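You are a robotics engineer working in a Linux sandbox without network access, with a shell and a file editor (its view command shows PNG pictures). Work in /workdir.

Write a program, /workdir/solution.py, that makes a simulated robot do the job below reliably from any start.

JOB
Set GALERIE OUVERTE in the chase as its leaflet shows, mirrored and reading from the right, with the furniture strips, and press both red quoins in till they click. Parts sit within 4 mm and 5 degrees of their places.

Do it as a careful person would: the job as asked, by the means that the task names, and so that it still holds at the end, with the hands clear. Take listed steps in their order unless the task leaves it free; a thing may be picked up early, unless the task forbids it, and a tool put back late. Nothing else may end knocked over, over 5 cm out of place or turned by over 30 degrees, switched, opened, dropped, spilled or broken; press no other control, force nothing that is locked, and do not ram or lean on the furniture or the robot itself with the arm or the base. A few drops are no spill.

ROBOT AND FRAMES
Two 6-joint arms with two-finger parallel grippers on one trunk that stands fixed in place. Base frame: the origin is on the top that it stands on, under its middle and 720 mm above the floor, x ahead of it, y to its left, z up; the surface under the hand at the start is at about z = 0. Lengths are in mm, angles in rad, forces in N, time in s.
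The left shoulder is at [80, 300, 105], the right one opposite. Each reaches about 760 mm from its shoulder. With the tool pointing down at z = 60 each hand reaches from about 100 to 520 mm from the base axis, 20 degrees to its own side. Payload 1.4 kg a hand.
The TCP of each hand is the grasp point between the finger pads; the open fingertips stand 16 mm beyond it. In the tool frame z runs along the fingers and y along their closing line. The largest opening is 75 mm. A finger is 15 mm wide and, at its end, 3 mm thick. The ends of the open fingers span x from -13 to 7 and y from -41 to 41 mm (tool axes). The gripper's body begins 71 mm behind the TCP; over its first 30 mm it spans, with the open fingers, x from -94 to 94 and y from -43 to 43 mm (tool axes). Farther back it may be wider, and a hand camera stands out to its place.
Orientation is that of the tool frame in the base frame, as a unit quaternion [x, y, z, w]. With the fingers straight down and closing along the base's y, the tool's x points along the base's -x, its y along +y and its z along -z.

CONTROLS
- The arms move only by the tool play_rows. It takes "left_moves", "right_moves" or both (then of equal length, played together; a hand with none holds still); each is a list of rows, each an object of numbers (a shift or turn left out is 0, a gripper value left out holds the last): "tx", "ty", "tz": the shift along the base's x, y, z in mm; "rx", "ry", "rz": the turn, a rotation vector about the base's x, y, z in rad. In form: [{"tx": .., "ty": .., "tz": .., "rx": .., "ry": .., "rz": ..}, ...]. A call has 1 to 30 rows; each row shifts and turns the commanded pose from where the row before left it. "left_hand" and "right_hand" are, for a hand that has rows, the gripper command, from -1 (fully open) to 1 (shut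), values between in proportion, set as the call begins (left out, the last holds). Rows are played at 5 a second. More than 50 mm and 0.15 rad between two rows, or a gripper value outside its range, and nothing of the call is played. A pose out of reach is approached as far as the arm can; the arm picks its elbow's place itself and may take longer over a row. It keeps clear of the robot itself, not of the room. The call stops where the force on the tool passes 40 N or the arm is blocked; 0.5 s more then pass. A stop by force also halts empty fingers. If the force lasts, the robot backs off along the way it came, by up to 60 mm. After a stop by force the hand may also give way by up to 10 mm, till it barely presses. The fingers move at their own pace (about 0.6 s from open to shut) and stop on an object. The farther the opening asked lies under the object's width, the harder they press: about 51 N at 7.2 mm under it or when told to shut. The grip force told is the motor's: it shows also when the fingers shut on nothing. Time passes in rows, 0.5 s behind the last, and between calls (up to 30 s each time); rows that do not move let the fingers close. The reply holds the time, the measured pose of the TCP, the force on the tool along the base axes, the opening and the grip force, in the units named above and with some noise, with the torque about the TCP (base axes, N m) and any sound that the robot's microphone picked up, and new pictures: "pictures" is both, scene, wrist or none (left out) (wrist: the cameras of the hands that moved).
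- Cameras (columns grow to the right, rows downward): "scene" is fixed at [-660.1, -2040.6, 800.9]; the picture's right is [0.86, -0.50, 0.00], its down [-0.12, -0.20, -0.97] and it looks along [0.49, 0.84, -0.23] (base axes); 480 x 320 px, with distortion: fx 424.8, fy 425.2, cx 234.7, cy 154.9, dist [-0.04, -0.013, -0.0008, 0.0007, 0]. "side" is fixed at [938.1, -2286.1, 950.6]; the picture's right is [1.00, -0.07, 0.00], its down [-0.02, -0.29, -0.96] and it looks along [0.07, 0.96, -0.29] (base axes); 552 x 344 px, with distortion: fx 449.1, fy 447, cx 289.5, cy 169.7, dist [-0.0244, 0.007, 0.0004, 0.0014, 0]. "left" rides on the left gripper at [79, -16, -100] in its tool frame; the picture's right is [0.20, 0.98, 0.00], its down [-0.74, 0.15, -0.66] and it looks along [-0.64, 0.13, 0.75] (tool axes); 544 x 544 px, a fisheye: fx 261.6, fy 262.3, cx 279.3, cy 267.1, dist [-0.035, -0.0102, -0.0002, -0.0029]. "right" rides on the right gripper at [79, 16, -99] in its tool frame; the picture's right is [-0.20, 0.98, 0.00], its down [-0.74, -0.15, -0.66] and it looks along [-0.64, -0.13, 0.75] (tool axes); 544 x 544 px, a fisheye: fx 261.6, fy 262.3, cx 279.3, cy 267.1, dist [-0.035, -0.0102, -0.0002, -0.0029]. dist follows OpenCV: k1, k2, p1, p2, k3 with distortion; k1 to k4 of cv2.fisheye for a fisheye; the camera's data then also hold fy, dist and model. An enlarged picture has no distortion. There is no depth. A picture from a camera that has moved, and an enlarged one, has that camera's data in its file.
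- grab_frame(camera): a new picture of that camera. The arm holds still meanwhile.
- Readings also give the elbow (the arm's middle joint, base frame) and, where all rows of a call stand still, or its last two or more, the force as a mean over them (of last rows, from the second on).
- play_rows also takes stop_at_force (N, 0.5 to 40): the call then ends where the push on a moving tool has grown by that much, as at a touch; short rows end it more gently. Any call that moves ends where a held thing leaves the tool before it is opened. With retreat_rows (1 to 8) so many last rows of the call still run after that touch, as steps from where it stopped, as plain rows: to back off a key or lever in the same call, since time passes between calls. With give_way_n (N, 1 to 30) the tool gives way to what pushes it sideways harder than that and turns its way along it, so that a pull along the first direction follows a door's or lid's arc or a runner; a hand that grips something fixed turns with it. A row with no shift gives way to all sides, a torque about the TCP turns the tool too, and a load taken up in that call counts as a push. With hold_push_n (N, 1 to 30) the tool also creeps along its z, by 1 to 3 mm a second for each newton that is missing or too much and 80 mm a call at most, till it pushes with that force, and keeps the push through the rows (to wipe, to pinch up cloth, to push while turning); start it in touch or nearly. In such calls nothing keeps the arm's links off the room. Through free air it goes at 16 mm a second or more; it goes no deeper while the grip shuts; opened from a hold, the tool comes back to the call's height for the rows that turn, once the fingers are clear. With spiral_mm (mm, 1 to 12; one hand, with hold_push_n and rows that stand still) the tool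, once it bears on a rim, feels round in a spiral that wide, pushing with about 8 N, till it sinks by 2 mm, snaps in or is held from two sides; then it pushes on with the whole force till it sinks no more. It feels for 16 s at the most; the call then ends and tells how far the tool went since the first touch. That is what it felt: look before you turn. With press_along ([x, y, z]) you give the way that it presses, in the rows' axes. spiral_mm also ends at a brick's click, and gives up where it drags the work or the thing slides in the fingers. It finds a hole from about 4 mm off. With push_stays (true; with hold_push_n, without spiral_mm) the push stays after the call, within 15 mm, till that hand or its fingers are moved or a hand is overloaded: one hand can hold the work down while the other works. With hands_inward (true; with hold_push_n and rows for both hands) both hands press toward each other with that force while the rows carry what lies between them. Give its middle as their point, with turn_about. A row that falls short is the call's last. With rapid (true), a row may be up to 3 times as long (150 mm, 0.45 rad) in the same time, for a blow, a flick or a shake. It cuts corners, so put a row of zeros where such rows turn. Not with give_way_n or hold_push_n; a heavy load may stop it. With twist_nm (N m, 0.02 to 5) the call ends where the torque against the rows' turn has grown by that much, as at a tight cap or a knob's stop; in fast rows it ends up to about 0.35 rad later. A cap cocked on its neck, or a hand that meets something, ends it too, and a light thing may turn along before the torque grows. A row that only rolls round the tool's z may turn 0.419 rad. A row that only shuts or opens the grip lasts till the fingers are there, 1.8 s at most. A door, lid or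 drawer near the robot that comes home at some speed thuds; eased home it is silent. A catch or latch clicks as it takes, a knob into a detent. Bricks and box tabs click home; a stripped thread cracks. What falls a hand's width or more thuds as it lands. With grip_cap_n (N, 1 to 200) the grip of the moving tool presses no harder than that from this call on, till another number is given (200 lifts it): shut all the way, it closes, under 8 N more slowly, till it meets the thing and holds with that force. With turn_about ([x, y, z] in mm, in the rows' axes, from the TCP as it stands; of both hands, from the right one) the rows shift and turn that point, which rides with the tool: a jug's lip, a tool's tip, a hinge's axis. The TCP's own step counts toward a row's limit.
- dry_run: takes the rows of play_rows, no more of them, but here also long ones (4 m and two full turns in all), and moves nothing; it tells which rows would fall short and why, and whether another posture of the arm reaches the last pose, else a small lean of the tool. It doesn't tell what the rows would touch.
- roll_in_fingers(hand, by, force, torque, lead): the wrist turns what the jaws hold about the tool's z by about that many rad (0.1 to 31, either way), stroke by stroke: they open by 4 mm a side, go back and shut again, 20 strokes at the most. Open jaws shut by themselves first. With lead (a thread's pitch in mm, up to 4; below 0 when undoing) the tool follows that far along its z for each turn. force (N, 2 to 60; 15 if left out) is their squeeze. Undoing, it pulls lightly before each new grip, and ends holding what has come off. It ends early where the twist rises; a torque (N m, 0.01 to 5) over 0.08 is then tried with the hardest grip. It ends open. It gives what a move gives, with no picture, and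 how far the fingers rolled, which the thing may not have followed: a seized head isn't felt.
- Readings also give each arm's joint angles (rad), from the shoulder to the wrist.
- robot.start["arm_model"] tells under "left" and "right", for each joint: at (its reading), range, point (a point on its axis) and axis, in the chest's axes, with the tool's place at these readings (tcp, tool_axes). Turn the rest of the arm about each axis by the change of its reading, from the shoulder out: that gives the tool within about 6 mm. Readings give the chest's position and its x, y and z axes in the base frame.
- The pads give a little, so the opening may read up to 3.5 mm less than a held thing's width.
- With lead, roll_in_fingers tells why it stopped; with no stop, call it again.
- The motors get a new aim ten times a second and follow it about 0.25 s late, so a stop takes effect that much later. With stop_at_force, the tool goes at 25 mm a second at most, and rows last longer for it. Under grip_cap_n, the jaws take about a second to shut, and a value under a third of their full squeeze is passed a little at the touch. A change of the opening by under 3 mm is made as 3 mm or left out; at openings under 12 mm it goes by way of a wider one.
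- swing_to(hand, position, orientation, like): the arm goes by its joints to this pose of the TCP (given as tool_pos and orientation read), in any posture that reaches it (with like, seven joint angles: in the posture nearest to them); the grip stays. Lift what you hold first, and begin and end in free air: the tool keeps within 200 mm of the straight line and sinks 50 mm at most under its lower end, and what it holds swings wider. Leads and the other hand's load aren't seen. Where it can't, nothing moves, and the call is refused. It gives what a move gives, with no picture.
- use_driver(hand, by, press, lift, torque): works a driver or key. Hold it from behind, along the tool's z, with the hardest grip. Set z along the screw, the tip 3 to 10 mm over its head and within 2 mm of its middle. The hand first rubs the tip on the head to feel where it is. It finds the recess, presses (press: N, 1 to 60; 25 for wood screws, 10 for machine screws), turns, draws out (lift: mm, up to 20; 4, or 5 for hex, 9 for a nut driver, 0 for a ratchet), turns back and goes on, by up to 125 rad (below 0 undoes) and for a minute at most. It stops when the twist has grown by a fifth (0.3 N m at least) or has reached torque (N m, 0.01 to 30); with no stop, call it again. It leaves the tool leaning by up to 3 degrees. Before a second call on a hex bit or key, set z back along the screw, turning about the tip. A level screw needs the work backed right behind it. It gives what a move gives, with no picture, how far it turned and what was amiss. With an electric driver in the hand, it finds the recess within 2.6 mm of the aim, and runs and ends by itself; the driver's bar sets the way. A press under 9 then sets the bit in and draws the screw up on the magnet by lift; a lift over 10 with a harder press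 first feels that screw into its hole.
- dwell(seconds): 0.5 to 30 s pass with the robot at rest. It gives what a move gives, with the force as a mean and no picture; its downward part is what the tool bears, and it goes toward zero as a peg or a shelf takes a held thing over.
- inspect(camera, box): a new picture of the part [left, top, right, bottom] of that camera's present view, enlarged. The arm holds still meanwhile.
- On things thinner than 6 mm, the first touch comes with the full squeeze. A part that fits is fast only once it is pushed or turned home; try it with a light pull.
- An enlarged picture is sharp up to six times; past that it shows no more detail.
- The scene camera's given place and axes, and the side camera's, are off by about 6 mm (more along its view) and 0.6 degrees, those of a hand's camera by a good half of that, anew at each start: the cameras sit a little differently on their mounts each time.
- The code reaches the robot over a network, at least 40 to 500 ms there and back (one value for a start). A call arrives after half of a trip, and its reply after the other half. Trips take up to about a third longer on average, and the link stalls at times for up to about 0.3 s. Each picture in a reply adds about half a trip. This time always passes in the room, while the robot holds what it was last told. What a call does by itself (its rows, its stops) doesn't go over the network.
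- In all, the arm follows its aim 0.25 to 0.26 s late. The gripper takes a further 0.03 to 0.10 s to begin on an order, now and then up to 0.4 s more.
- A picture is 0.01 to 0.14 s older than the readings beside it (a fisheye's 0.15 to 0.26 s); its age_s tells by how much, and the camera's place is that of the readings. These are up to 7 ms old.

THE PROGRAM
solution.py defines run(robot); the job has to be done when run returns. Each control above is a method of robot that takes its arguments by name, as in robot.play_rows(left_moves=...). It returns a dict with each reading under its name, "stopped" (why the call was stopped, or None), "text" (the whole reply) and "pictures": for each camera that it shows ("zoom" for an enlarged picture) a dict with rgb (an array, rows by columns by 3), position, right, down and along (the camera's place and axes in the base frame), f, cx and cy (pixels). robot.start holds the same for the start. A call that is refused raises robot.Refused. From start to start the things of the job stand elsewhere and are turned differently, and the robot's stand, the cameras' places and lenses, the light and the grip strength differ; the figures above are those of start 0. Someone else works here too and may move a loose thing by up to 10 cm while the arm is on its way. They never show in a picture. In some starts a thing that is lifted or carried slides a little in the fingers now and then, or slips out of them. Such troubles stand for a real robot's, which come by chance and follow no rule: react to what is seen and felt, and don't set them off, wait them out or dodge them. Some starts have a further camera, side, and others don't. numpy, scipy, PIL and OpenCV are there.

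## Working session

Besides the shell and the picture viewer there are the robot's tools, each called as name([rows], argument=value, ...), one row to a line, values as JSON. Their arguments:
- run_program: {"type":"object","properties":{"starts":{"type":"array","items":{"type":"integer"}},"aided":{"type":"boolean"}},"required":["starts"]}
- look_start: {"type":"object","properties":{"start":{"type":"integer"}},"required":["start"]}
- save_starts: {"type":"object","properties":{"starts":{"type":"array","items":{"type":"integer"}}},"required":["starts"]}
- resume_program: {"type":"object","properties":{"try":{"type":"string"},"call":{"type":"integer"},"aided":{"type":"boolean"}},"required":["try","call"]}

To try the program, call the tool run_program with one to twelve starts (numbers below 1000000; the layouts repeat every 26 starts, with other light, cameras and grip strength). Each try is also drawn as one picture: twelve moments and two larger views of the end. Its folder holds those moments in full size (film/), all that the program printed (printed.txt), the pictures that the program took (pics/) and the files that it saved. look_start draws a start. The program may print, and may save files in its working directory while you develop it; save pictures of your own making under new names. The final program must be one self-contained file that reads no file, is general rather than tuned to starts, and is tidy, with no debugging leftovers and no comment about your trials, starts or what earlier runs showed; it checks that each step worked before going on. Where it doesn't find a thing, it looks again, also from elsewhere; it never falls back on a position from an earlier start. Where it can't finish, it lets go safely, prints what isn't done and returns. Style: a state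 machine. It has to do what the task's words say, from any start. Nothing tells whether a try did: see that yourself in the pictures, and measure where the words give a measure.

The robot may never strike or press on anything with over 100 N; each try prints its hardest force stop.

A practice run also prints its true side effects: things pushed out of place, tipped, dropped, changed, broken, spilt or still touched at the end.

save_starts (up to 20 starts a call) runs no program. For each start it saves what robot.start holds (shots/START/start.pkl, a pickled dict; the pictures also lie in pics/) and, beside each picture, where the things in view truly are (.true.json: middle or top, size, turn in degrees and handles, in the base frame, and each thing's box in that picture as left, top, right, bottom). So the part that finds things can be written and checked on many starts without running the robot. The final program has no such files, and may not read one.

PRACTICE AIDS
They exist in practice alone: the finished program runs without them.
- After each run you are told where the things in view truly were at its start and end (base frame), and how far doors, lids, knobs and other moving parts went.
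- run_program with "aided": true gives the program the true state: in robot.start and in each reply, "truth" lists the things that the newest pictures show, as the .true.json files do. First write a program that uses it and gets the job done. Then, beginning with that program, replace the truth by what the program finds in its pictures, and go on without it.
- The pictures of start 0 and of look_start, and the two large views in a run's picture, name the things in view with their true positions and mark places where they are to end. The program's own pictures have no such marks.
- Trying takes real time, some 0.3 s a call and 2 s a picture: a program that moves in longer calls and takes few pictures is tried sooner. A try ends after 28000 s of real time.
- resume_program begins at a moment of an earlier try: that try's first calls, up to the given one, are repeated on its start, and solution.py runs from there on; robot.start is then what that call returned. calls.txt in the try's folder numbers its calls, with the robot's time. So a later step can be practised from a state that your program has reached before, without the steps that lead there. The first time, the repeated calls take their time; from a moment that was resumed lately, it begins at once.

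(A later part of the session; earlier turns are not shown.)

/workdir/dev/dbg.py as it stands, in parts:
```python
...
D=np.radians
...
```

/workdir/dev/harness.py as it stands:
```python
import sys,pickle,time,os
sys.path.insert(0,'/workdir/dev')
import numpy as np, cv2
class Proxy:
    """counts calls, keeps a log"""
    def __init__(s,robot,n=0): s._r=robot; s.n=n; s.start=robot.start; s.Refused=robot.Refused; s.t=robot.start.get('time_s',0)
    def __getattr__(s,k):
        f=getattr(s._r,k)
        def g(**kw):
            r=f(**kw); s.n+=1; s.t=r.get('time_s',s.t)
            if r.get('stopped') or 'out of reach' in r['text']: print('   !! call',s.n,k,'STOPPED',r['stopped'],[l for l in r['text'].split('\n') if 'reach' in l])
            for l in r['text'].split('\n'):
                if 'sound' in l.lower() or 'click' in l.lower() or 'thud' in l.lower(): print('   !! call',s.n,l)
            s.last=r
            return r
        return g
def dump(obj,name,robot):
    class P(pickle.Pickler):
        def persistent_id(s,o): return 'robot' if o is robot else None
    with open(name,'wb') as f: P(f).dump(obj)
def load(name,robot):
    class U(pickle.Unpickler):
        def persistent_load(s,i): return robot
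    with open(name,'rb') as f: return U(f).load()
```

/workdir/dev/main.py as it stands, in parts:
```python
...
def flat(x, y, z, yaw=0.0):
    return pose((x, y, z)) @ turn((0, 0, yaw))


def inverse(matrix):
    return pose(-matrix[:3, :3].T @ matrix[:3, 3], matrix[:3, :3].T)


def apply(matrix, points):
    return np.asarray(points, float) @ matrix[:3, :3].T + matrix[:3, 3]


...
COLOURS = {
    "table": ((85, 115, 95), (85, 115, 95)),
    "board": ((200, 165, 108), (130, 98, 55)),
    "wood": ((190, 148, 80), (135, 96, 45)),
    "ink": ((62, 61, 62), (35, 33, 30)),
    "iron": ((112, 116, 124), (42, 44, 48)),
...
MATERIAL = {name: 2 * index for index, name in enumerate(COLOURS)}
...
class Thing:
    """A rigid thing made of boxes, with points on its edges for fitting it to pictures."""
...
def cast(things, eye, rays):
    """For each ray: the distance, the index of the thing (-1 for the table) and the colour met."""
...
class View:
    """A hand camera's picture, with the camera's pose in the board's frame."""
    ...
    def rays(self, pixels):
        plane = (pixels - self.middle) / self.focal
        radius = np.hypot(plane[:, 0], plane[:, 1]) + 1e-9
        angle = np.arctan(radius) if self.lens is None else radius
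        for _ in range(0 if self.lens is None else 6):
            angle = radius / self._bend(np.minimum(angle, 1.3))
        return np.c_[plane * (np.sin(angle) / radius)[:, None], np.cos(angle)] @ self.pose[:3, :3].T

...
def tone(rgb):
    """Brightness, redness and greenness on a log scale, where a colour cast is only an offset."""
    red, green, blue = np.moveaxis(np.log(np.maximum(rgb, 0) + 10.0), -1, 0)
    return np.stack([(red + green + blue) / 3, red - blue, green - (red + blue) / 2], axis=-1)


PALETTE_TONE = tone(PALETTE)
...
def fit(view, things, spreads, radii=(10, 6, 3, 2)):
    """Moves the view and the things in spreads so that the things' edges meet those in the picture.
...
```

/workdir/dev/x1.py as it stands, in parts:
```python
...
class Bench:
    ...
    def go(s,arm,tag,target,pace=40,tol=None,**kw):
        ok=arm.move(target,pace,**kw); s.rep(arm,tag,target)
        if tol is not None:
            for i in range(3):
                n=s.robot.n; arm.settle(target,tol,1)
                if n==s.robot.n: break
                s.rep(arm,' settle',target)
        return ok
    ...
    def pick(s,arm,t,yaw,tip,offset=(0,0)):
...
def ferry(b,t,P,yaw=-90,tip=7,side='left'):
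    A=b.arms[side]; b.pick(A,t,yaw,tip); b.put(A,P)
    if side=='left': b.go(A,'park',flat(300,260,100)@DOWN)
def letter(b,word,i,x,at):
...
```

View /tmp/m.png

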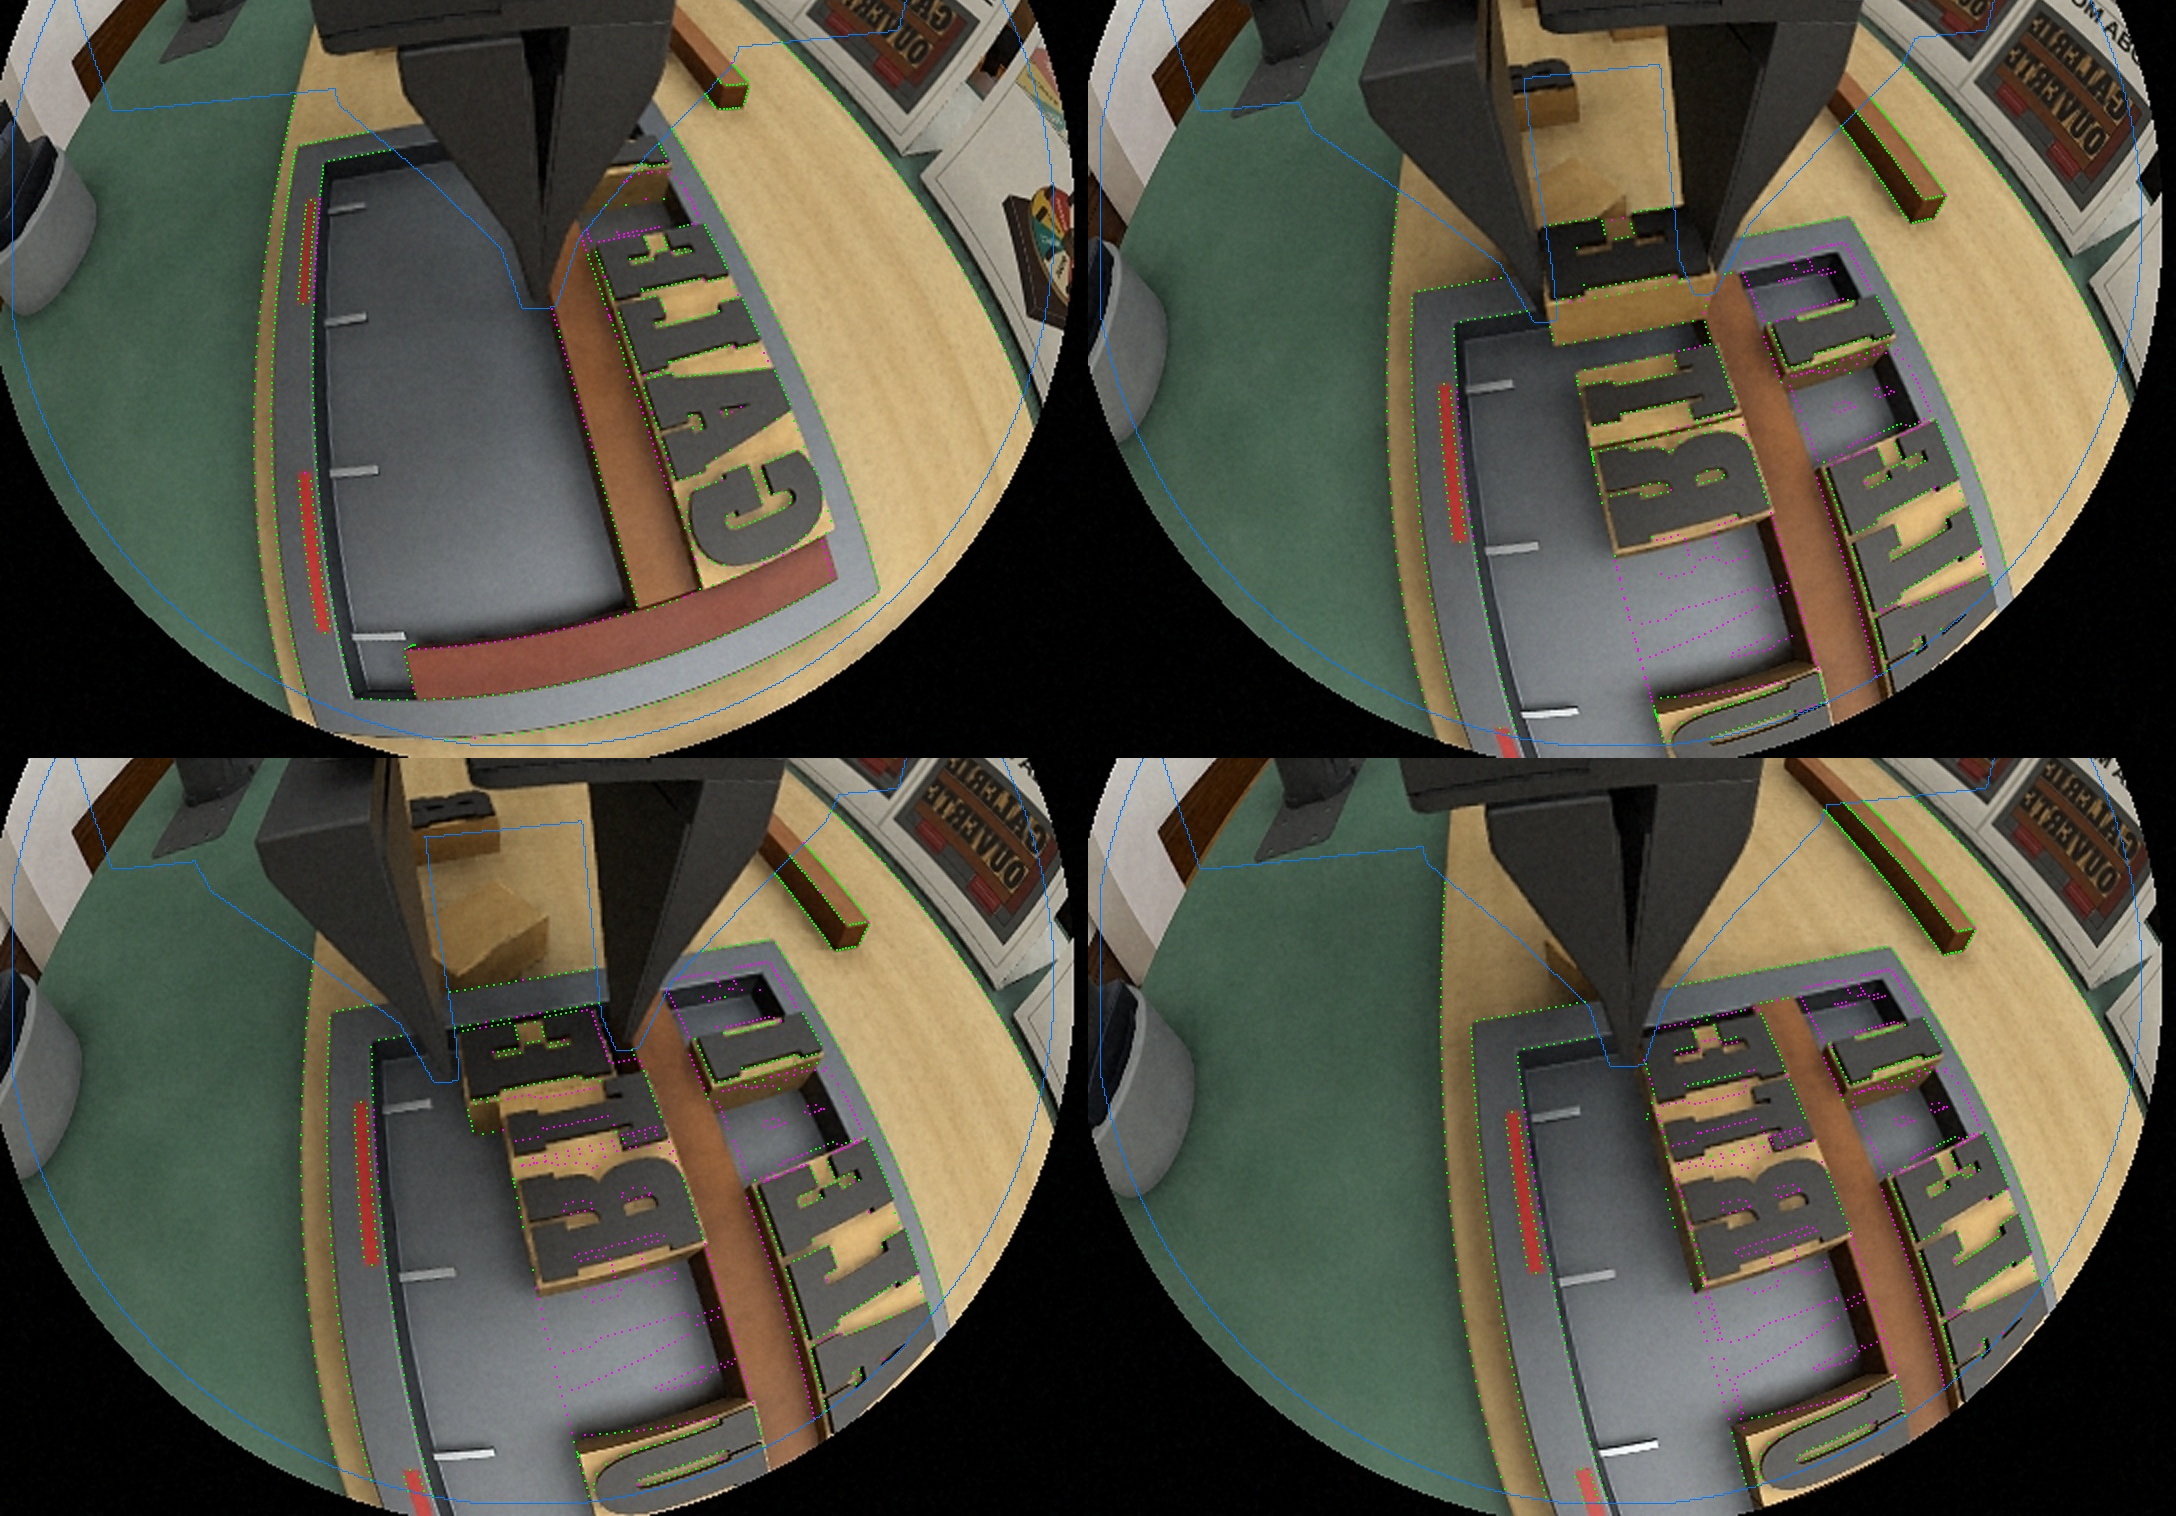

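```bash
cd /workdir/dev; python3 - <<'E'
s=open('x1.py').read()
s=s.replace("    A=b.arms[side]; b.pick(A,t,yaw,tip)","    if side=='left': b.go(b.arms['right'],'park',flat(290,-260,85,D(60))@DOWN)\n    A=b.arms[side]; b.pick(A,t,yaw,tip)")
s=s.replace("flat(300,260,100)@DOWN","flat(300,310,90,D(-45))@DOWN")
open('x1.py','w').write(s)
E
cat > ../solution.py <<'E'
import sys; sys.path.insert(0,'/workdir/dev')
import x1
def run(robot): x1.run(robot,'/workdir/runs/011_start0/ck05.pkl',159,5)
E
sed -n 155,162p ../runs/011_start0/calls.txt | cut -c1-200
```

```text
155 208.9 s play_rows
156 210.7 s play_rows
157 211.9 s play_rows
158 213.6 s play_rows
159 213.7 s grab_frame
160 215.1 s play_rows
161 218.3 s play_rows
162 218.5 s grab_frame
```

resume_program(try="011_start0", call=159)

```text
start 0: the program crashed; ended at 851 s after 476 calls; force stops 3, the hardest at 42 N; side effects: type is still touched; picture: runs/012_start0/film.png
truly, at the start (base frame, mm): iron chase middle [288.0, -114.0, 20.0], turned -90.0 degrees; letter g block middle [229.0, -344.0, 24.0], turned -93.0 degrees; letter a block middle [307.0, 251.0, 24.0], turned -90.0 degrees; letter l block middle [309.0, -344.0, 24.0], turned -87.0 degrees; letter e block middle [389.0, -344.0, 24.0], turned -91.0 degrees; letter r block middle [227.0, 251.0, 24.0], turned -88.0 degrees; letter i block middle [229.0, -404.0, 24.0], turned -92.0 degrees; letter e block middle [387.0, 316.0, 24.0], turned -89.0 degrees; long furniture strip middle [423.0, 96.0, 20.0], turned -90.0 degrees; letter o block middle [308.0, -284.0, 24.0], turned -92.0 degrees; letter u block middle [387.0, 251.0, 24.0], turned -89.0 degrees; letter v block middle [227.0, 316.0, 24.0], turned -93.0 degrees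; letter e block middle [307.0, 316.0, 24.0], turned -90.0 degrees; letter r block middle [388.0, -284.0, 24.0], turned -87.0 degrees; letter t block middle [228.0, -284.0, 24.0], turned -91.0 degrees; letter e block middle [309.0, -404.0, 24.0], turned -88.0 degrees
truly, at the end (base frame, mm): iron chase middle [333.0, -18.0, 20.0], turned -96.0 degrees; letter g block middle [344.0, -25.0, 27.0], turned -24.0 degrees; letter a block middle [304.0, -19.0, 27.0], turned -104.0 degrees; letter l block middle [378.0, 5.0, 27.0], turned -110.0 degrees; letter e block middle [380.0, 34.0, 27.0], turned -100.0 degrees; letter r block middle [371.0, 63.0, 27.0], turned -100.0 degrees; letter i block middle [349.0, -345.0, 24.0], turned 175.0 degrees; letter e block middle [376.0, -42.0, 27.0], turned -51.0 degrees; long furniture strip middle [437.0, 102.0, 20.0], turned -84.0 degrees; letter o block middle [303.0, -295.0, 26.0], turned 128.0 degrees; letter u block middle [353.0, -82.0, 27.0], turned -26.0 degrees; letter v block middle [329.0, -65.0, 27.0], turned -26.0 degrees; letter e block middle [250.0, -124.0, 56.0], turned -170.0 degrees; letter r block middle [398.0, -311.0, 24.0], turned -84.0 degrees; letter t block middle [307.0, -355.0, 24.0], turned -104.0 degrees; letter e block middle [254.0, -347.0, 24.0], turned -93.0 degrees
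 0.] F [ 0.5  0.9 -0.5] w 22.8
look 89 setlong  call 633 n 1237 0.09 innov [ 0.19 -3.27  2.47 -0.13  0.49  0.29]
   held long strip [176.31   0.02] [ 0.08  0.1  -0.07 -0.24  0.07 -0.06]
   !! call 634 play_rows STOPPED None ['right hand out of reach, approached as far as the arm can: row 1 (row 1: joint 6 at its end (1 is at the shoulder); short by 7.0 mm and 0.07 rad)']
  above     c634 err [ 9.05  8.63  5.33 -1.77  1.03  8.87] aim-read [0. 0. 0.] F [5.6 4.7 0.9] w 22.8
Traceback (most recent call last):
  File "solution.py", line 3, in run
    def run(robot): x1.run(robot,'/workdir/runs/011_start0/ck05.pkl',159,5)
                    ~~~~~~^^^^^^^^^^^^^^^^^^^^^^^^^^^^^^^^^^^^^^^^^^^^^^^^^
  File "/workdir/dev/x1.py", line 132, in run
    f(b); dump(b,'ck%02d.pkl'%(i+1),robot); print('checkpoint',i+1,'call',robot.n)
    ~^^^
  File "/workdir/dev/x1.py", line 128, in <lambda>
    STEPS+=[lambda b:strip(b,(423,96),-40.5),lambda b:quoin(b,(459,-284),-55),lambda b:quoin(b,(459,-374),55)]
                     ~~~~~^^^^^^^^^^^^^^^^^^
  File "/workdir/dev/x1.py", line 110, in strip
    b.set(t,flat(x,8,FLOOR),(0,-1),(1,0),9,entry=12.5,tilt=D(3),points=(0,))
    ~~~~~^^^^^^^^^^^^^^^^^^^^^^^^^^^^^^^^^^^^^^^^^^^^^^^^^^^^^^^^^^^^^^^^^^^
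  File "/workdir/dev/x1.py", line 71, in set
    s.go(arm,'above',at(-back,24,tilt),12,tol=(1.2,1.2,2))
    ~~~~^^^^^^^^^^^^^^^^^^^^^^^^^^^^^^^^^^^^^^^^^^^^^^^^^^
  File "/workdir/dev/x1.py", line 38, in go
    n=s.robot.n; arm.settle(target,tol,1)
                 ~~~~~~~~~~^^^^^^^^^^^^^^
  File "/workdir/dev/main.py", line 627, in settle
    if not self.play([nudged(self.aim, np.clip(missing, -6, 6))] * 2):
           ~~~~~~~~~^^^^^^^^^^^^^^^^^^^^^^^^^^^^^^^^^^^^^^^^^^^^^^^^^
  File "/workdir/dev/main.py", line 605, in play
    self.take(self.robot.play_rows(**{self.side + "_moves": rows}, **options))
              ~~~~~~~~~~~~~~~~~~~~^^^^^^^^^^^^^^^^^^^^^^^^^^^^^^^^^^^^^^^^^^^
  File "/workdir/dev/harness.py", line 10, in g
    r=f(**kw); s.n+=1; s.t=r.get('time_s',s.t)
Refused: row 1 steps farther than a row can; nothing moved
```

```bash
cd /workdir/runs/012_start0; grep -E "=====|!!|FINAL|^look|checkpoint" printed.txt | cut -c1-230 | head -40; sed -n '28,85p' printed.txt | cut -c1-160
```

```text
===== R 4
look 28 pickR call 163 n 667 0.89 innov [ 0.2   0.05 -0.81 -0.16 -0.28 -0.08]
look 29 put call 171 n 417 0.88 innov [-0.14 -0.05  0.29  0.11 -0.03  0.02]
look 30 pickR call 181 n 609 0.98 innov [ 0.06 -0.53  0.57  0.39 -0.27 -0.05]
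look 31 setR call 187 n 973 0.90 innov [-1.24  1.42 -0.11 -0.12  0.15  0.14]
look 32 rel call 195 n 1054 0.90 innov [ 1.67 -1.15 -0.28 -0.01 -0.09 -0.12]
look 33 done call 202 n 1247 0.95 innov [-0.61  0.44 -0.1   0.05 -0.06  0.04]
   FINAL R [ 0.12  0.97 -0.22  0.34  0.74  0.17]
checkpoint 6 call 202
===== I 5
look 34 pickI call 205 n 426 0.73 innov [-1.22  0.41  0.02 -0.67  0.16  0.03]
look 35 put call 211 n 646 0.68 innov [ 0.13 -0.63  0.2  -0.07  0.21 -0.22]
   !! call 215 play_rows STOPPED stopped in row 2 (right hand): the force on the tool passed its limit at 42 N (the readings are from after the stop); the commanded pose is now the measured one []
look 36 pickI call 220 n 791 0.71 innov [ 0.88 -0.29 -0.28 -0.02 -0.28 -0.24]
look 37 setI call 228 n 1033 0.74 innov [ 0.55 -0.   -0.23  0.11  0.02 -0.11]
look 38 rel call 240 n 880 0.65 innov [-0.5   1.11 -0.25  0.06 -0.22  0.35]
look 39 done call 249 n 1162 0.67 innov [-0.3  -0.87  0.67 -0.12  0.07 -0.12]
   FINAL I [0.04 0.16 0.   0.   0.   0.16]
checkpoint 7 call 249
===== E 6
look 40 pickE call 253 n 623 0.89 innov [ 1.17 -1.61 -0.23 -0.24  0.26 -0.39]
look 41 put call 259 n 441 0.85 innov [-0.12 -0.06  0.37  0.07 -0.12  0.04]
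look 42 pickE call 269 n 741 0.81 innov [ 0.95 -0.18 -0.17  0.18 -0.1  -0.14]
look 43 setE call 276 n 908 0.66 innov [-1.15  0.51 -0.21 -0.22  0.09  0.34]
look 44 rel call 288 n 850 0.63 innov [ 0.08 -0.28  0.18  0.1  -0.06  0.03]
look 45 done call 297 n 1035 0.63 innov [ 0.2  -0.09  0.15  0.17  0.06 -0.14]
   FINAL E [-0.12  0.17  0.    0.    0.    0.29]
checkpoint 8 call 297
===== strip
look 46 picklong  call 300 n 1081 0.54 innov [ 0.05  1.2  -0.7   0.15 -0.05  0.15]
look 47 setlong  call 308 n 860 0.68 innov [ 0.48 -1.24  0.17 -0.24  0.04 -0.13]
look 48 rel call 319 n 1091 0.55 innov [-1.03  1.11  0.49 -0.04 -0.03  0.19]
look 49 done call 328 n 1209 0.53 innov [ 0.03  0.99 -0.42  0.31  0.07  0.09]
   FINAL long strip [-0.07 -0.06 -0.    0.    0.    0.04]
checkpoint 9 call 328
===== O 0
look 50 pickO call 331 n 1046 0.70 innov [-0.34 -0.36  0.11 -0.02  0.08  0.05]
look 51 setO call 338 n 1016 0.40 innov [ 0.84 -0.77  0.32 -0.09 -0.02 -0.16]
look 52 rel call 350 n 1075 0.37 innov [-0.22  1.21  0.1   0.07 -0.09  0.16]
look 53 done call 359 n 914 0.41 innov [ 0.32  0.29 -0.17  0.07  0.01 -0.03]
   settle   c183 err [-0.58  0.49  0.25 -0.25  0.14 -0.04] aim-read [ 2.56 -0.9  -0.22] F [-0.9 -1.3  0.4] w 63.8
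  shut      c184 err [ 0.34  0.98 -0.9   0.06 -0.02  0.37] aim-read [ 1.66 -1.4   0.98] F [0.1 0.8 0. ] w 41.4
  lift      c185 err [ 0.75  1.9  -0.66  0.09 -0.04  0.29] aim-read [-0.74 -1.91  0.65] F [ 0.3 -1.3 -1.2] w 41.4
  carry     c186 err [-1.37  1.79 -1.68 -0.39  0.39  0.01] aim-read [ 1.35 -1.78  1.56] F [4.7 6.7 1.7] w 41.4
look 31 setR call 187 n 973 0.90 innov [-1.24  1.42 -0.11 -0.12  0.15  0.14]
   held R [73.3   0.92] [ 0.05  0.34  0.8   0.27 -0.02 -0.1 ]
  above     c188 err [-1.8   2.14 -0.55 -0.17  0.45  0.05] aim-read [ 1.77 -2.11  0.43] F [0.6 1.2 0.4] w 41.4
   settle   c189 err [-0.85  0.3  -1.59 -0.25  0.37  0.04] aim-read [ 2.66 -2.45  2.08] F [2.6 1.5 0.3] w 41.4
  entry     c190 err [-0.99  1.35  3.22  0.08  0.04  0.12] aim-read [ 0.91 -1.29 -3.24] F [0.1 0.3 0.5] w 41.4
   settle   c191 err [-1.2  -0.52 -0.2  -0.01  0.28  0.12] aim-read [ 2.2  -0.84 -3.06] F [ 0.7  0.2 -0.4] w 41.4
  shove     c192 err [-1.26  3.84 -0.7   0.06  0.04  0.2 ] aim-read [ 1.23 -3.78  0.65] F [1.2 3.  0.6] w 41.4
   part rel goal [-9.27  0.36  0.3   0.06  0.04  0.2 ]
  open      c193 err [0. 0. 0. 0. 0. 0.] aim-read [ 2.13 -2.68  0.85] F [ 0.4  1.7 -0.3] w 47.1
  out       c194 err [-0.38  1.33 -3.07 -0.16  0.16  0.01] aim-read [ 0.42 -1.34  2.99] F [ 0.5 -0.8 -1. ] w 47.1
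look 32 rel call 195 n 1054 0.90 innov [ 1.67 -1.15 -0.28 -0.01 -0.09 -0.12]
    R [70.22  0.87] moved [-0.03  0.02  0.    0.   -0.    0.2 ]
   part rel goal [-9.23  0.51  0.    0.   -0.    0.43]
  pabove    c196 err [ 0.91  0.61  0.89 -0.67  0.45 -0.13] aim-read [-0.94 -0.62 -1.01] F [1.8 1.  0.3] w 0.0
  pdown     c197 err [ 0.69  0.88  3.17 -0.18 -0.02 -0.21] aim-read [-0.74 -0.85 -3.19] F [ 0.2 -0.1  1.2] w 0.0
   settle   c198 err [-0.35 -0.56 -1.04 -0.27  0.05  0.11] aim-read [-0.33 -0.34 -2.15] F [ 0.8 -0.1  0.8] w 0.0
  push      c199 err [-1.87  3.08  1.69 -0.   -0.11  0.28] aim-read [ 1.8  -3.01 -1.74] F [-2.5 -2.1 -1. ] w 0.0
  pback     c200 err [ 0.1   2.33 -0.63 -0.31  0.22  0.04] aim-read [-0.12 -2.31  0.55] F [5.6 4.6 0.1] w 0.0
  pup       c201 err [ 0.99  1.82 -2.82 -0.39  0.29 -0.12] aim-read [-0.97 -1.83  2.72] F [-0.2  0.3 -1. ] w 0.0
look 33 done call 202 n 1247 0.95 innov [-0.61  0.44 -0.1   0.05 -0.06  0.04]
    R [90.36  0.9 ] moved [ 0.13  0.82 -0.22  0.34  0.74  0.14]
   FINAL R [ 0.12  0.97 -0.22  0.34  0.74  0.17]
checkpoint 6 call 202
===== I 5
  up        c203 err [ 0.73  1.44 -0.27  0.08 -0.24  0.08] aim-read [-0.73 -1.42  0.31] F [-1.1 -1.7 -0.7] w 0.0
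  hover     c204 err [-0.14  1.24  0.38  0.17  0.01  0.32] aim-read [ 0.14 -1.21 -0.39] F [-1.   1.5 -0.6] w 63.5
look 34 pickI call 205 n 426 0.73 innov [-1.22  0.41  0.02 -0.67  0.16  0.03]
    I [70.56  0.94] moved [ 0.59 -0.66  0.    0.   -0.   -0.2 ]
  down      c206 err [ 0.26  0.41  2.23 -0.07 -0.06  0.17] aim-read [-0.31 -0.4  -2.23] F [0.3 0.1 1.2] w 63.5
   settle   c207 err [ 0.22 -0.39 -0.79  0.02  0.02  0.09] aim-read [-0.47 -0.01 -1.45] F [-0.5  0.7  1.3] w 63.5
  shut      c208 err [ 0.4  -0.2  -0.7   0.26 -0.06 -0.15] aim-read [-0.67 -0.21 -1.55] F [ 0.1 -0.7  1.3] w 41.4
  lift      c209 err [-0.3   0.99 -2.87  0.23  0.1   0.01] aim-read [ 0.33 -0.99  2.84] F [ 0.3  0.6 -0.7] w 41.4
  carry     c210 err [ 0.91 -1.17  0.18 -0.11 -0.32 -0.04] aim-read [-0.94  1.15 -0.11] F [ 1.  -1.3 -0.1] w 41.4
look 35 put call 211 n 646 0.68 innov [ 0.13 -0.63  0.2  -0.07  0.21 -0.22]
   held I [46.87  0.7 ] [-0.07 -0.11  1.04  0.42  0.07  0.15]
  lower     c212 err [-1.5  -0.31 21.86 -0.01 -0.77  0.06] aim-read [  0.99   0.23 -21.78] F [-1.4 -4.1 22.1] w 41.4
   settle   c213 err [-1.69 -0.41 20.89  0.23 -0.37  0.06] aim-read [  2.68   0.64 -26.88] F [-6.4 -3.7 28.7] w 41.4
   settle   c214 err [-2.42  0.48 19.73  0.06  0.92  0.54] aim-read [  5.18   0.25 -31.88] F [-6.3 -5.5 33.4] w 41.4
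   !! call 215 play_rows STOPPED stopped in row 2 (right hand): the force on the tool passed its limit at 42 N (the readings are from after the stop); the comma
   settle   c215 err [-9.29  3.47 24.36  0.76  2.3   1.04] aim-read [0. 0. 0.] F [-0.5  0.8  2.6] w 41.4
  open      c216 err [0. 0. 0. 0. 0. 0.] aim-read [-5.2  2.3  2.9] F [-0.8 -0.8  1.3] w 47.5
  out       c217 err [ 4.49 -1.91 -5.77 -0.55 -1.05 -0.42] aim-read [-4.34  1.9   6.01] F [ 0.   0.  -0.1] w 47.5
  up        c218 err [ 7.76 -2.64 -5.66 -0.69 -1.23 -0.35] aim-read [-7.56  2.68  6.03] F [ 1.8 -2.7  1.3] w 47.5
  hover     c219 err [ 9.42 -3.62 -5.64  0.91  1.14 -0.98] aim-read [-9.37  3.39  5.6 ] F [-2.8  1.3 -1.6] w 64.2
look 36 pickI call 220 n 791 0.71 innov [ 0.88 -0.29 -0.28 -0.02 -0.28 -0.24]
    I [62.44  0.14] moved [0. 0. 0. 0. 0. 0.]
  down      c221 err [ 8.95 -4.33 13.23  0.01  0.6  -0.83] aim-read [ -9.24   4.2  -13.17] F [-1.7  2.8 18.6] w 63.8
   settle   c222 err [ 8.71 -3.39 10.82 -0.76 -2.17 -0.21] aim-read [-14.94   7.73 -16.37] F [-3.9  0.1 21.5] w 63.8
   settle   c223 err [ 9.42 -3.53 10.94 -1.32 -1.61 -0.23] aim-read [-21.64  11.33 -22.57] F [-5.9  1.2 24.6] w 63.8
   settle   c224 err [ 8.15 -3.48  9.22 -1.56 -1.21 -0.07] aim-read [-26.34  14.85 -26.87] F [-7.4  1.8 29.1] w 63.8
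  shut      c225 err [ 5.92 -6.87 10.14 -2.94  0.15 -0.03] aim-read [-24.14  18.25 -27.97] F [-3.5  1.1 29. ] w 22.4
  lift      c226 err [ 8.54 -5.69 -5.65 -0.57  1.49 -0.28] aim-read [-8.48  5.56  5.63] F [-0.8  0.7 -1.5] w 22.4
  carry     c227 err [ 8.77 -4.15 -5.24  1.06  1.47 -0.46] aim-read [-8.51  3.89  5.29] F [-1.8 -1.9 -0.6] w 22.4
look 37 setI call 228 n 1033 0.74 innov [ 0.55 -0.   -0.23  0.11  0.02 -0.11]
```

```bash
cd /workdir/runs/012_start0; python3 -c "
import cv2,numpy as np,glob
I=[cv2.imread(glob.glob('v%03d*'%f)[0])[330:] for f in (33,34,35,36)]
cv2.imwrite('/tmp/m.png',np.vstack([np.hstack(I[:2]),np.hstack(I[2:])]))"
```

```text
(no output)
```

View /tmp/m.png

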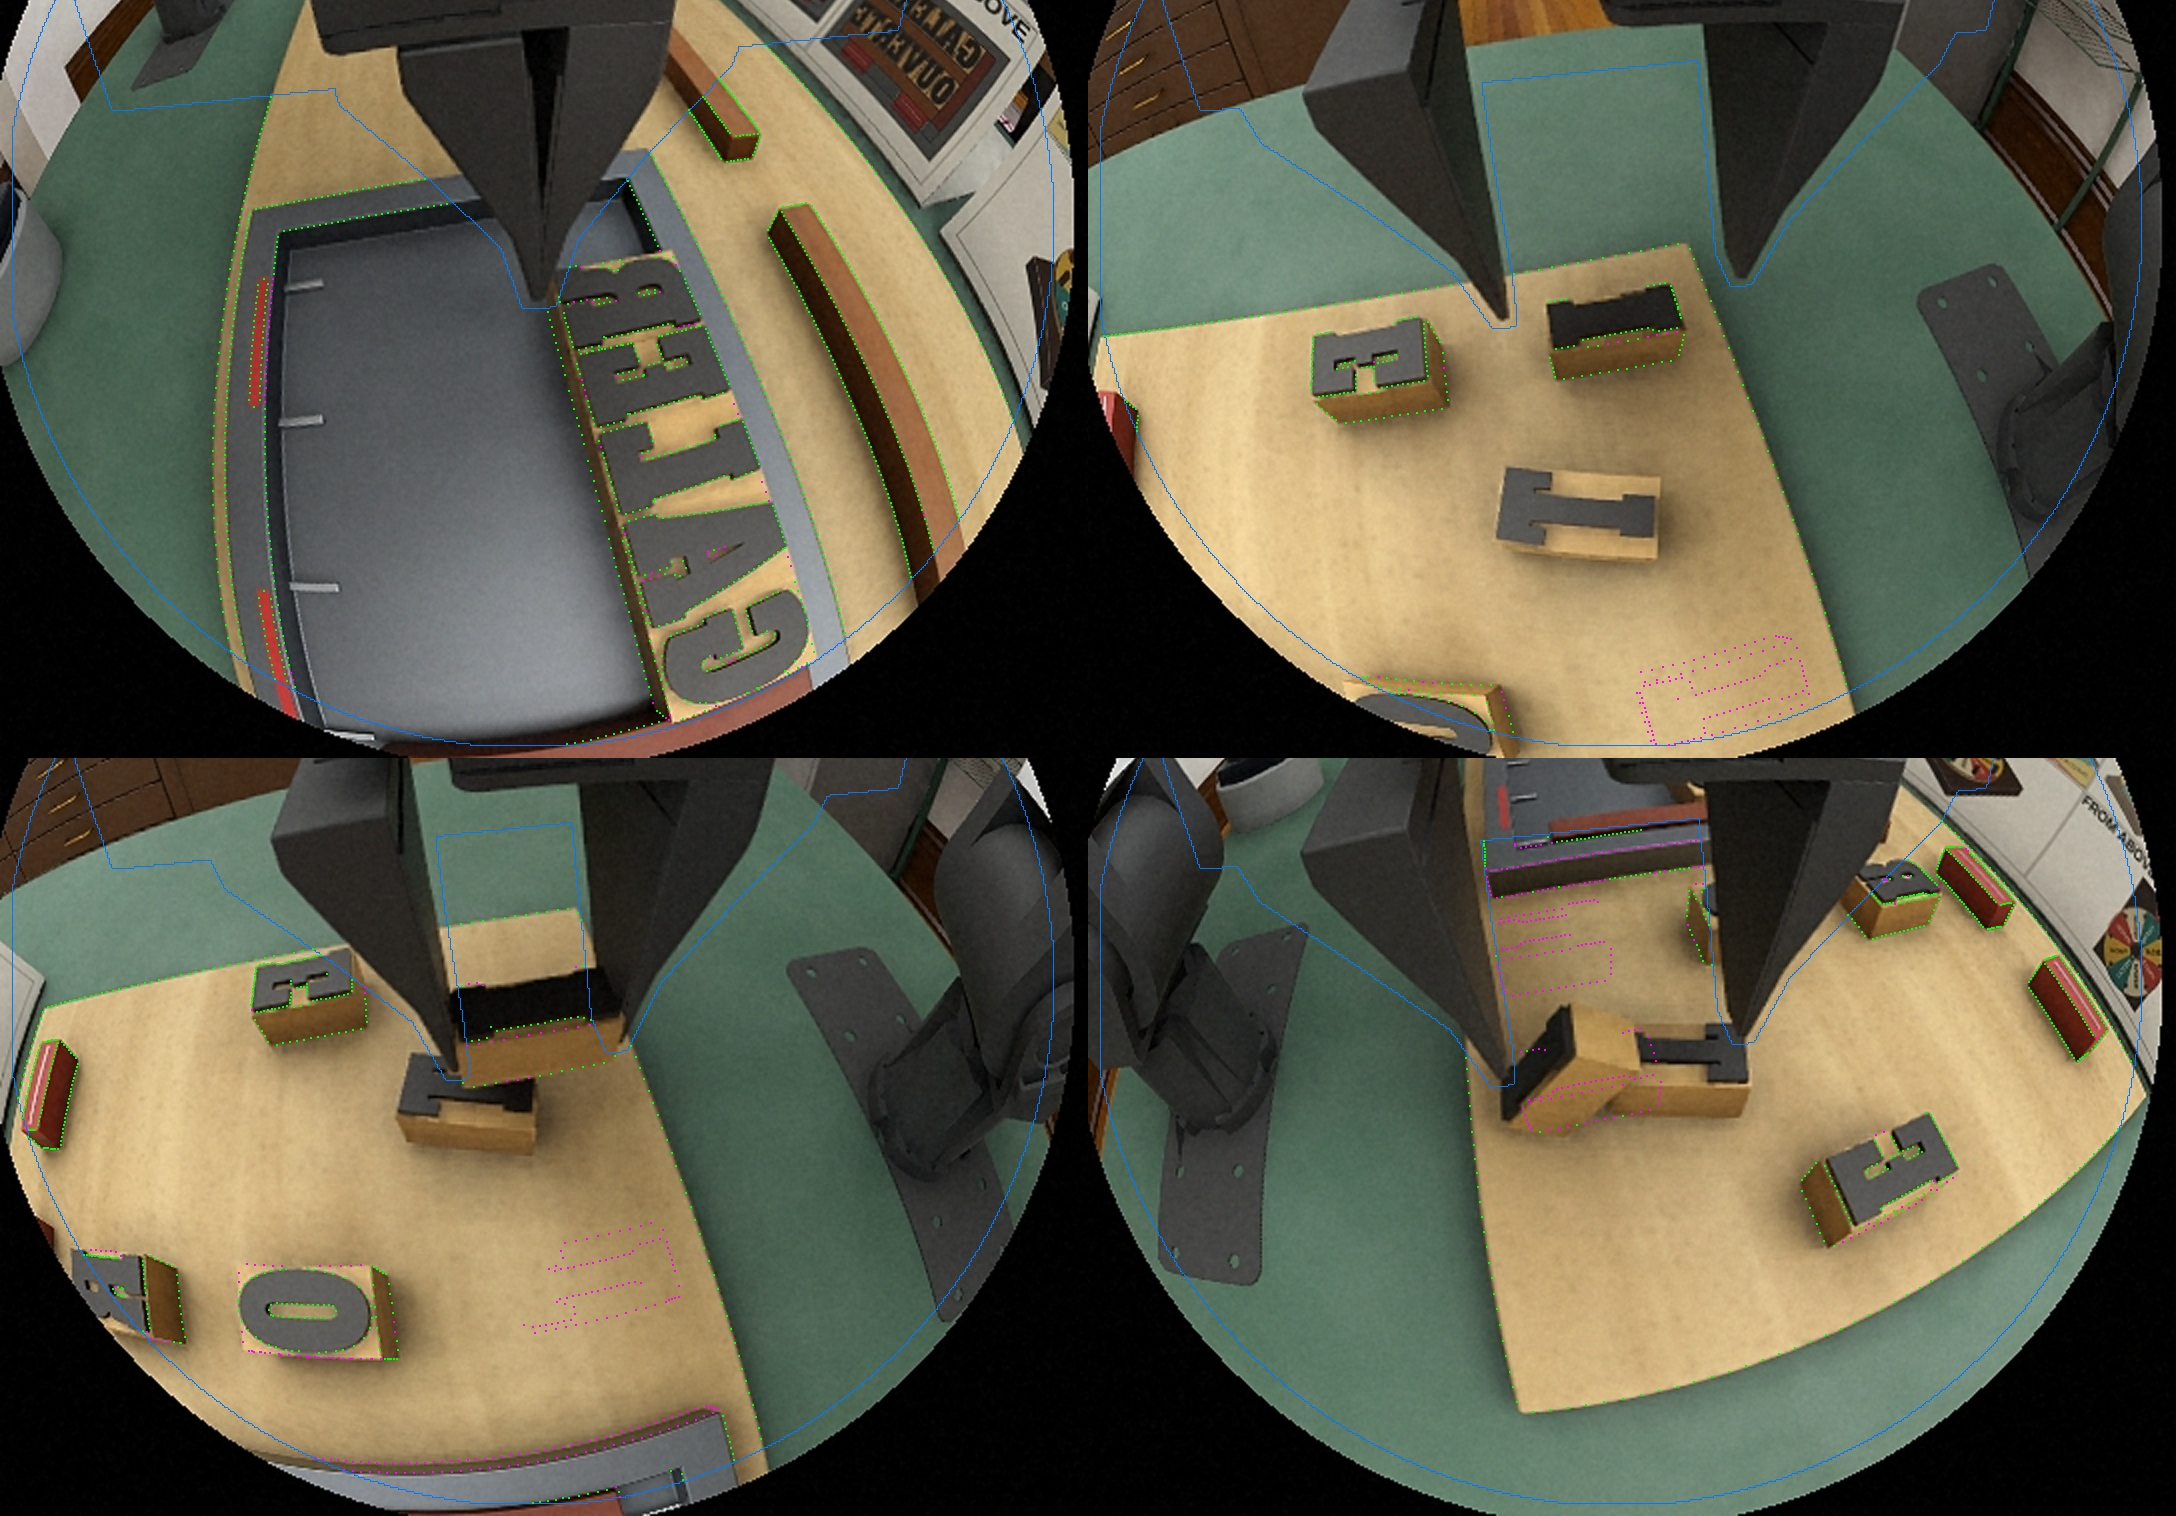

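```bash
cd /workdir/dev
cat >> dbg.py <<'E'
def loadlook(f):
    d=pickle.load(open(f,'rb')); v=View(d['pic'],d['pose'],d['mount'],d['opening'])
    W=[Thing(k,p) for k,p,_ in d['things']]; sp={t:s for t,(_,_,s) in zip(W,d['things']) if s is not None}; sp[v]=np.array([3,3,3,.02,.02,.02]); v.d=d
    return v,W,sp
DEG=np.array([1,1,1,57.3,57.3,57.3])
E
cat > /tmp/s1.py <<'E'
import sys; sys.path.insert(0,'/workdir/dev')
from dbg import *
from collections import defaultdict
S=defaultdict(list); names=[n+s for n in COLOURS for s in('',' side')]
for k in range(28):
    v,W,sp=loadlook('/workdir/runs/011_start0/l%03d.pkl'%k); fit(v,W,sp,(10,6,3,2,2))
    ys,xs=np.mgrid[0:544,0:544]; px=np.c_[xs.ravel(),ys.ravel()].astype(float); r=v.rays(px)
    d,o,c=cast(W,v.eye,r); ok=(v.clear.ravel()>0)&(d<300)
    held=[i for i,t in enumerate(W) if t not in sp]
    c=c.copy(); P=v.eye+d[:,None]*r
    ci=[i for i,t in enumerate(W) if t.kind=='chase'][0]; l=apply(inverse(W[ci].pose),P)
    c[(o==ci)&(c==MATERIAL['iron']+1)&((np.abs(l[:,0])>83)|(np.abs(l[:,1])>116))]=30
    c[(o==-1)&(P[:,0]>500)]=31
    C=c.reshape(544,544).astype(np.uint8); flat_=(cv2.erode(C,np.ones((3,3)))==cv2.dilate(C,np.ones((3,3)))).ravel()
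    T=tone(v.rgb).reshape(-1,3); b=np.median(T[ok&(c==MATERIAL['board'])],0); 
    if k%4==0: print(k,b,PALETTE_TONE[MATERIAL['board']])
    for m in np.unique(c[ok]): S[m].append(T[ok&flat_&(c==m)]-b+PALETTE_TONE[MATERIAL['board']])
for m in sorted(S):
    a=np.vstack(S[m])
    if len(a)<50 or m==31: continue
    q=np.percentile(a,[2.5,16,50,84,97.5],axis=0); md=q[2]
    L=np.linalg.inv(np.array([(1/3,1/3,1/3),(1,0,-1),(-.5,1,-.5)]))@md
    print((names+['']*20)[m].ljust(17),len(a),(np.exp(L)-10).round(),'br',q[:,0],'red',q[:,1],'gr',q[:,2])
E
time python3 /tmp/s1.py
```

```text
0 [4.92 0.49 0.09] [5.09 0.58 0.11]
4 [4.89 0.55 0.1 ] [5.09 0.58 0.11]
8 [4.96 0.48 0.09] [5.09 0.58 0.11]
12 [5.09 0.48 0.09] [5.09 0.58 0.11]
16 [4.93 0.51 0.1 ] [5.09 0.58 0.11]
20 [5.1  0.49 0.09] [5.09 0.58 0.11]
24 [5.14 0.5  0.09] [5.09 0.58 0.11]
table             401884 [ 84. 106.  83.] br [4.29 4.46 4.61 4.81 4.96] red [-0.03 -0.01  0.02  0.04  0.12] gr [0.06 0.18 0.21 0.23 0.25]
board             1116398 [201. 166. 108.] br [4.6  4.92 5.1  5.19 5.27] red [0.51 0.54 0.58 0.61 0.66] gr [0.09 0.1  0.11 0.12 0.13]
wood              32063 [198. 156.  94.] br [4.42 4.81 5.03 5.17 5.28] red [0.57 0.63 0.69 0.76 0.84] gr [0.09 0.1  0.12 0.14 0.15]
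wood side         51811 [113.  78.  36.] br [3.93 4.16 4.37 4.64 4.75] red [0.74 0.91 0.99 1.1  1.21] gr [0.09 0.13 0.16 0.18 0.21]
ink               131211 [75. 71. 63.] br [3.52 4.07 4.38 4.66 4.78] red [0.1  0.13 0.16 0.2  0.32] gr [-0.01  0.01  0.03  0.04  0.06]
ink side          698 [32. 21.  9.] br [2.63 2.9  3.37 3.98 4.91] red [0.22 0.49 0.81 1.16 1.45] gr [-0.22  0.03  0.12  0.21  0.34]
iron              722563 [107. 107. 101.] br [4.26 4.45 4.74 5.02 5.25] red [0.   0.02 0.05 0.08 0.13] gr [-0.    0.01  0.02  0.03  0.05]
iron side         35276 [27. 28. 27.] br [3.1  3.37 3.62 3.89 4.08] red [-0.09 -0.04  0.01  0.06  0.15] gr [-0.06 -0.02  0.02  0.05  0.09]
white             1095 [153. 150. 140.] br [4.64 4.8  5.06 5.47 5.59] red [0.04 0.06 0.08 0.11 0.17] gr [-0.01  0.02  0.03  0.03  0.04]
white side        58 [32. 32. 30.] br [3.27 3.52 3.72 4.   4.91] red [-0.05 -0.01  0.05  0.07  0.12] gr [-0.02  0.    0.03  0.06  0.14]
mark              5646 [177.  60.  52.] br [4.35 4.45 4.54 4.76 5.03] red [0.7  0.96 1.1  1.29 1.35] gr [-0.52 -0.49 -0.43 -0.36 -0.27]
long strip        39716 [163. 106.  63.] br [4.6  4.66 4.73 4.82 4.91] red [0.75 0.8  0.86 0.92 0.97] gr [0.   0.02 0.03 0.05 0.07]
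long strip side   32610 [48. 24.  7.] br [3.14 3.32 3.46 3.6  3.76] red [1.02 1.12 1.24 1.4  1.67] gr [-0.02  0.03  0.08  0.13  0.21]
short strip       89542 [136.  76.  56.] br [3.86 4.41 4.54 4.65 4.73] red [0.63 0.71 0.79 0.89 0.96] gr [-0.18 -0.16 -0.14 -0.12 -0.1 ]
short strip side  1267 [53. 31. 22.] br [3.33 3.6  3.77 4.17 4.32] red [0.49 0.57 0.69 0.8  0.94] gr [-0.19 -0.14 -0.09 -0.04  0.06]
quoin             3077 [200.  89.  78.] br [4.73 4.76 4.81 4.86 4.9 ] red [0.78 0.83 0.87 0.91 0.95] gr [-0.35 -0.33 -0.31 -0.28 -0.26]
quoin side        5562 [81. 28. 14.] br [3.51 3.65 3.77 3.88 4.08] red [1.16 1.25 1.34 1.44 1.59] gr [-0.29 -0.25 -0.2  -0.15 -0.08]
                  9081 [72. 57. 35.] br [3.71 3.9  4.14 4.44 4.59] red [0.43 0.52 0.6  0.67 0.76] gr [0.05 0.07 0.1  0.12 0.15]
real	0m13.421s
user	0m22.215s
sys	0m0.525s
```

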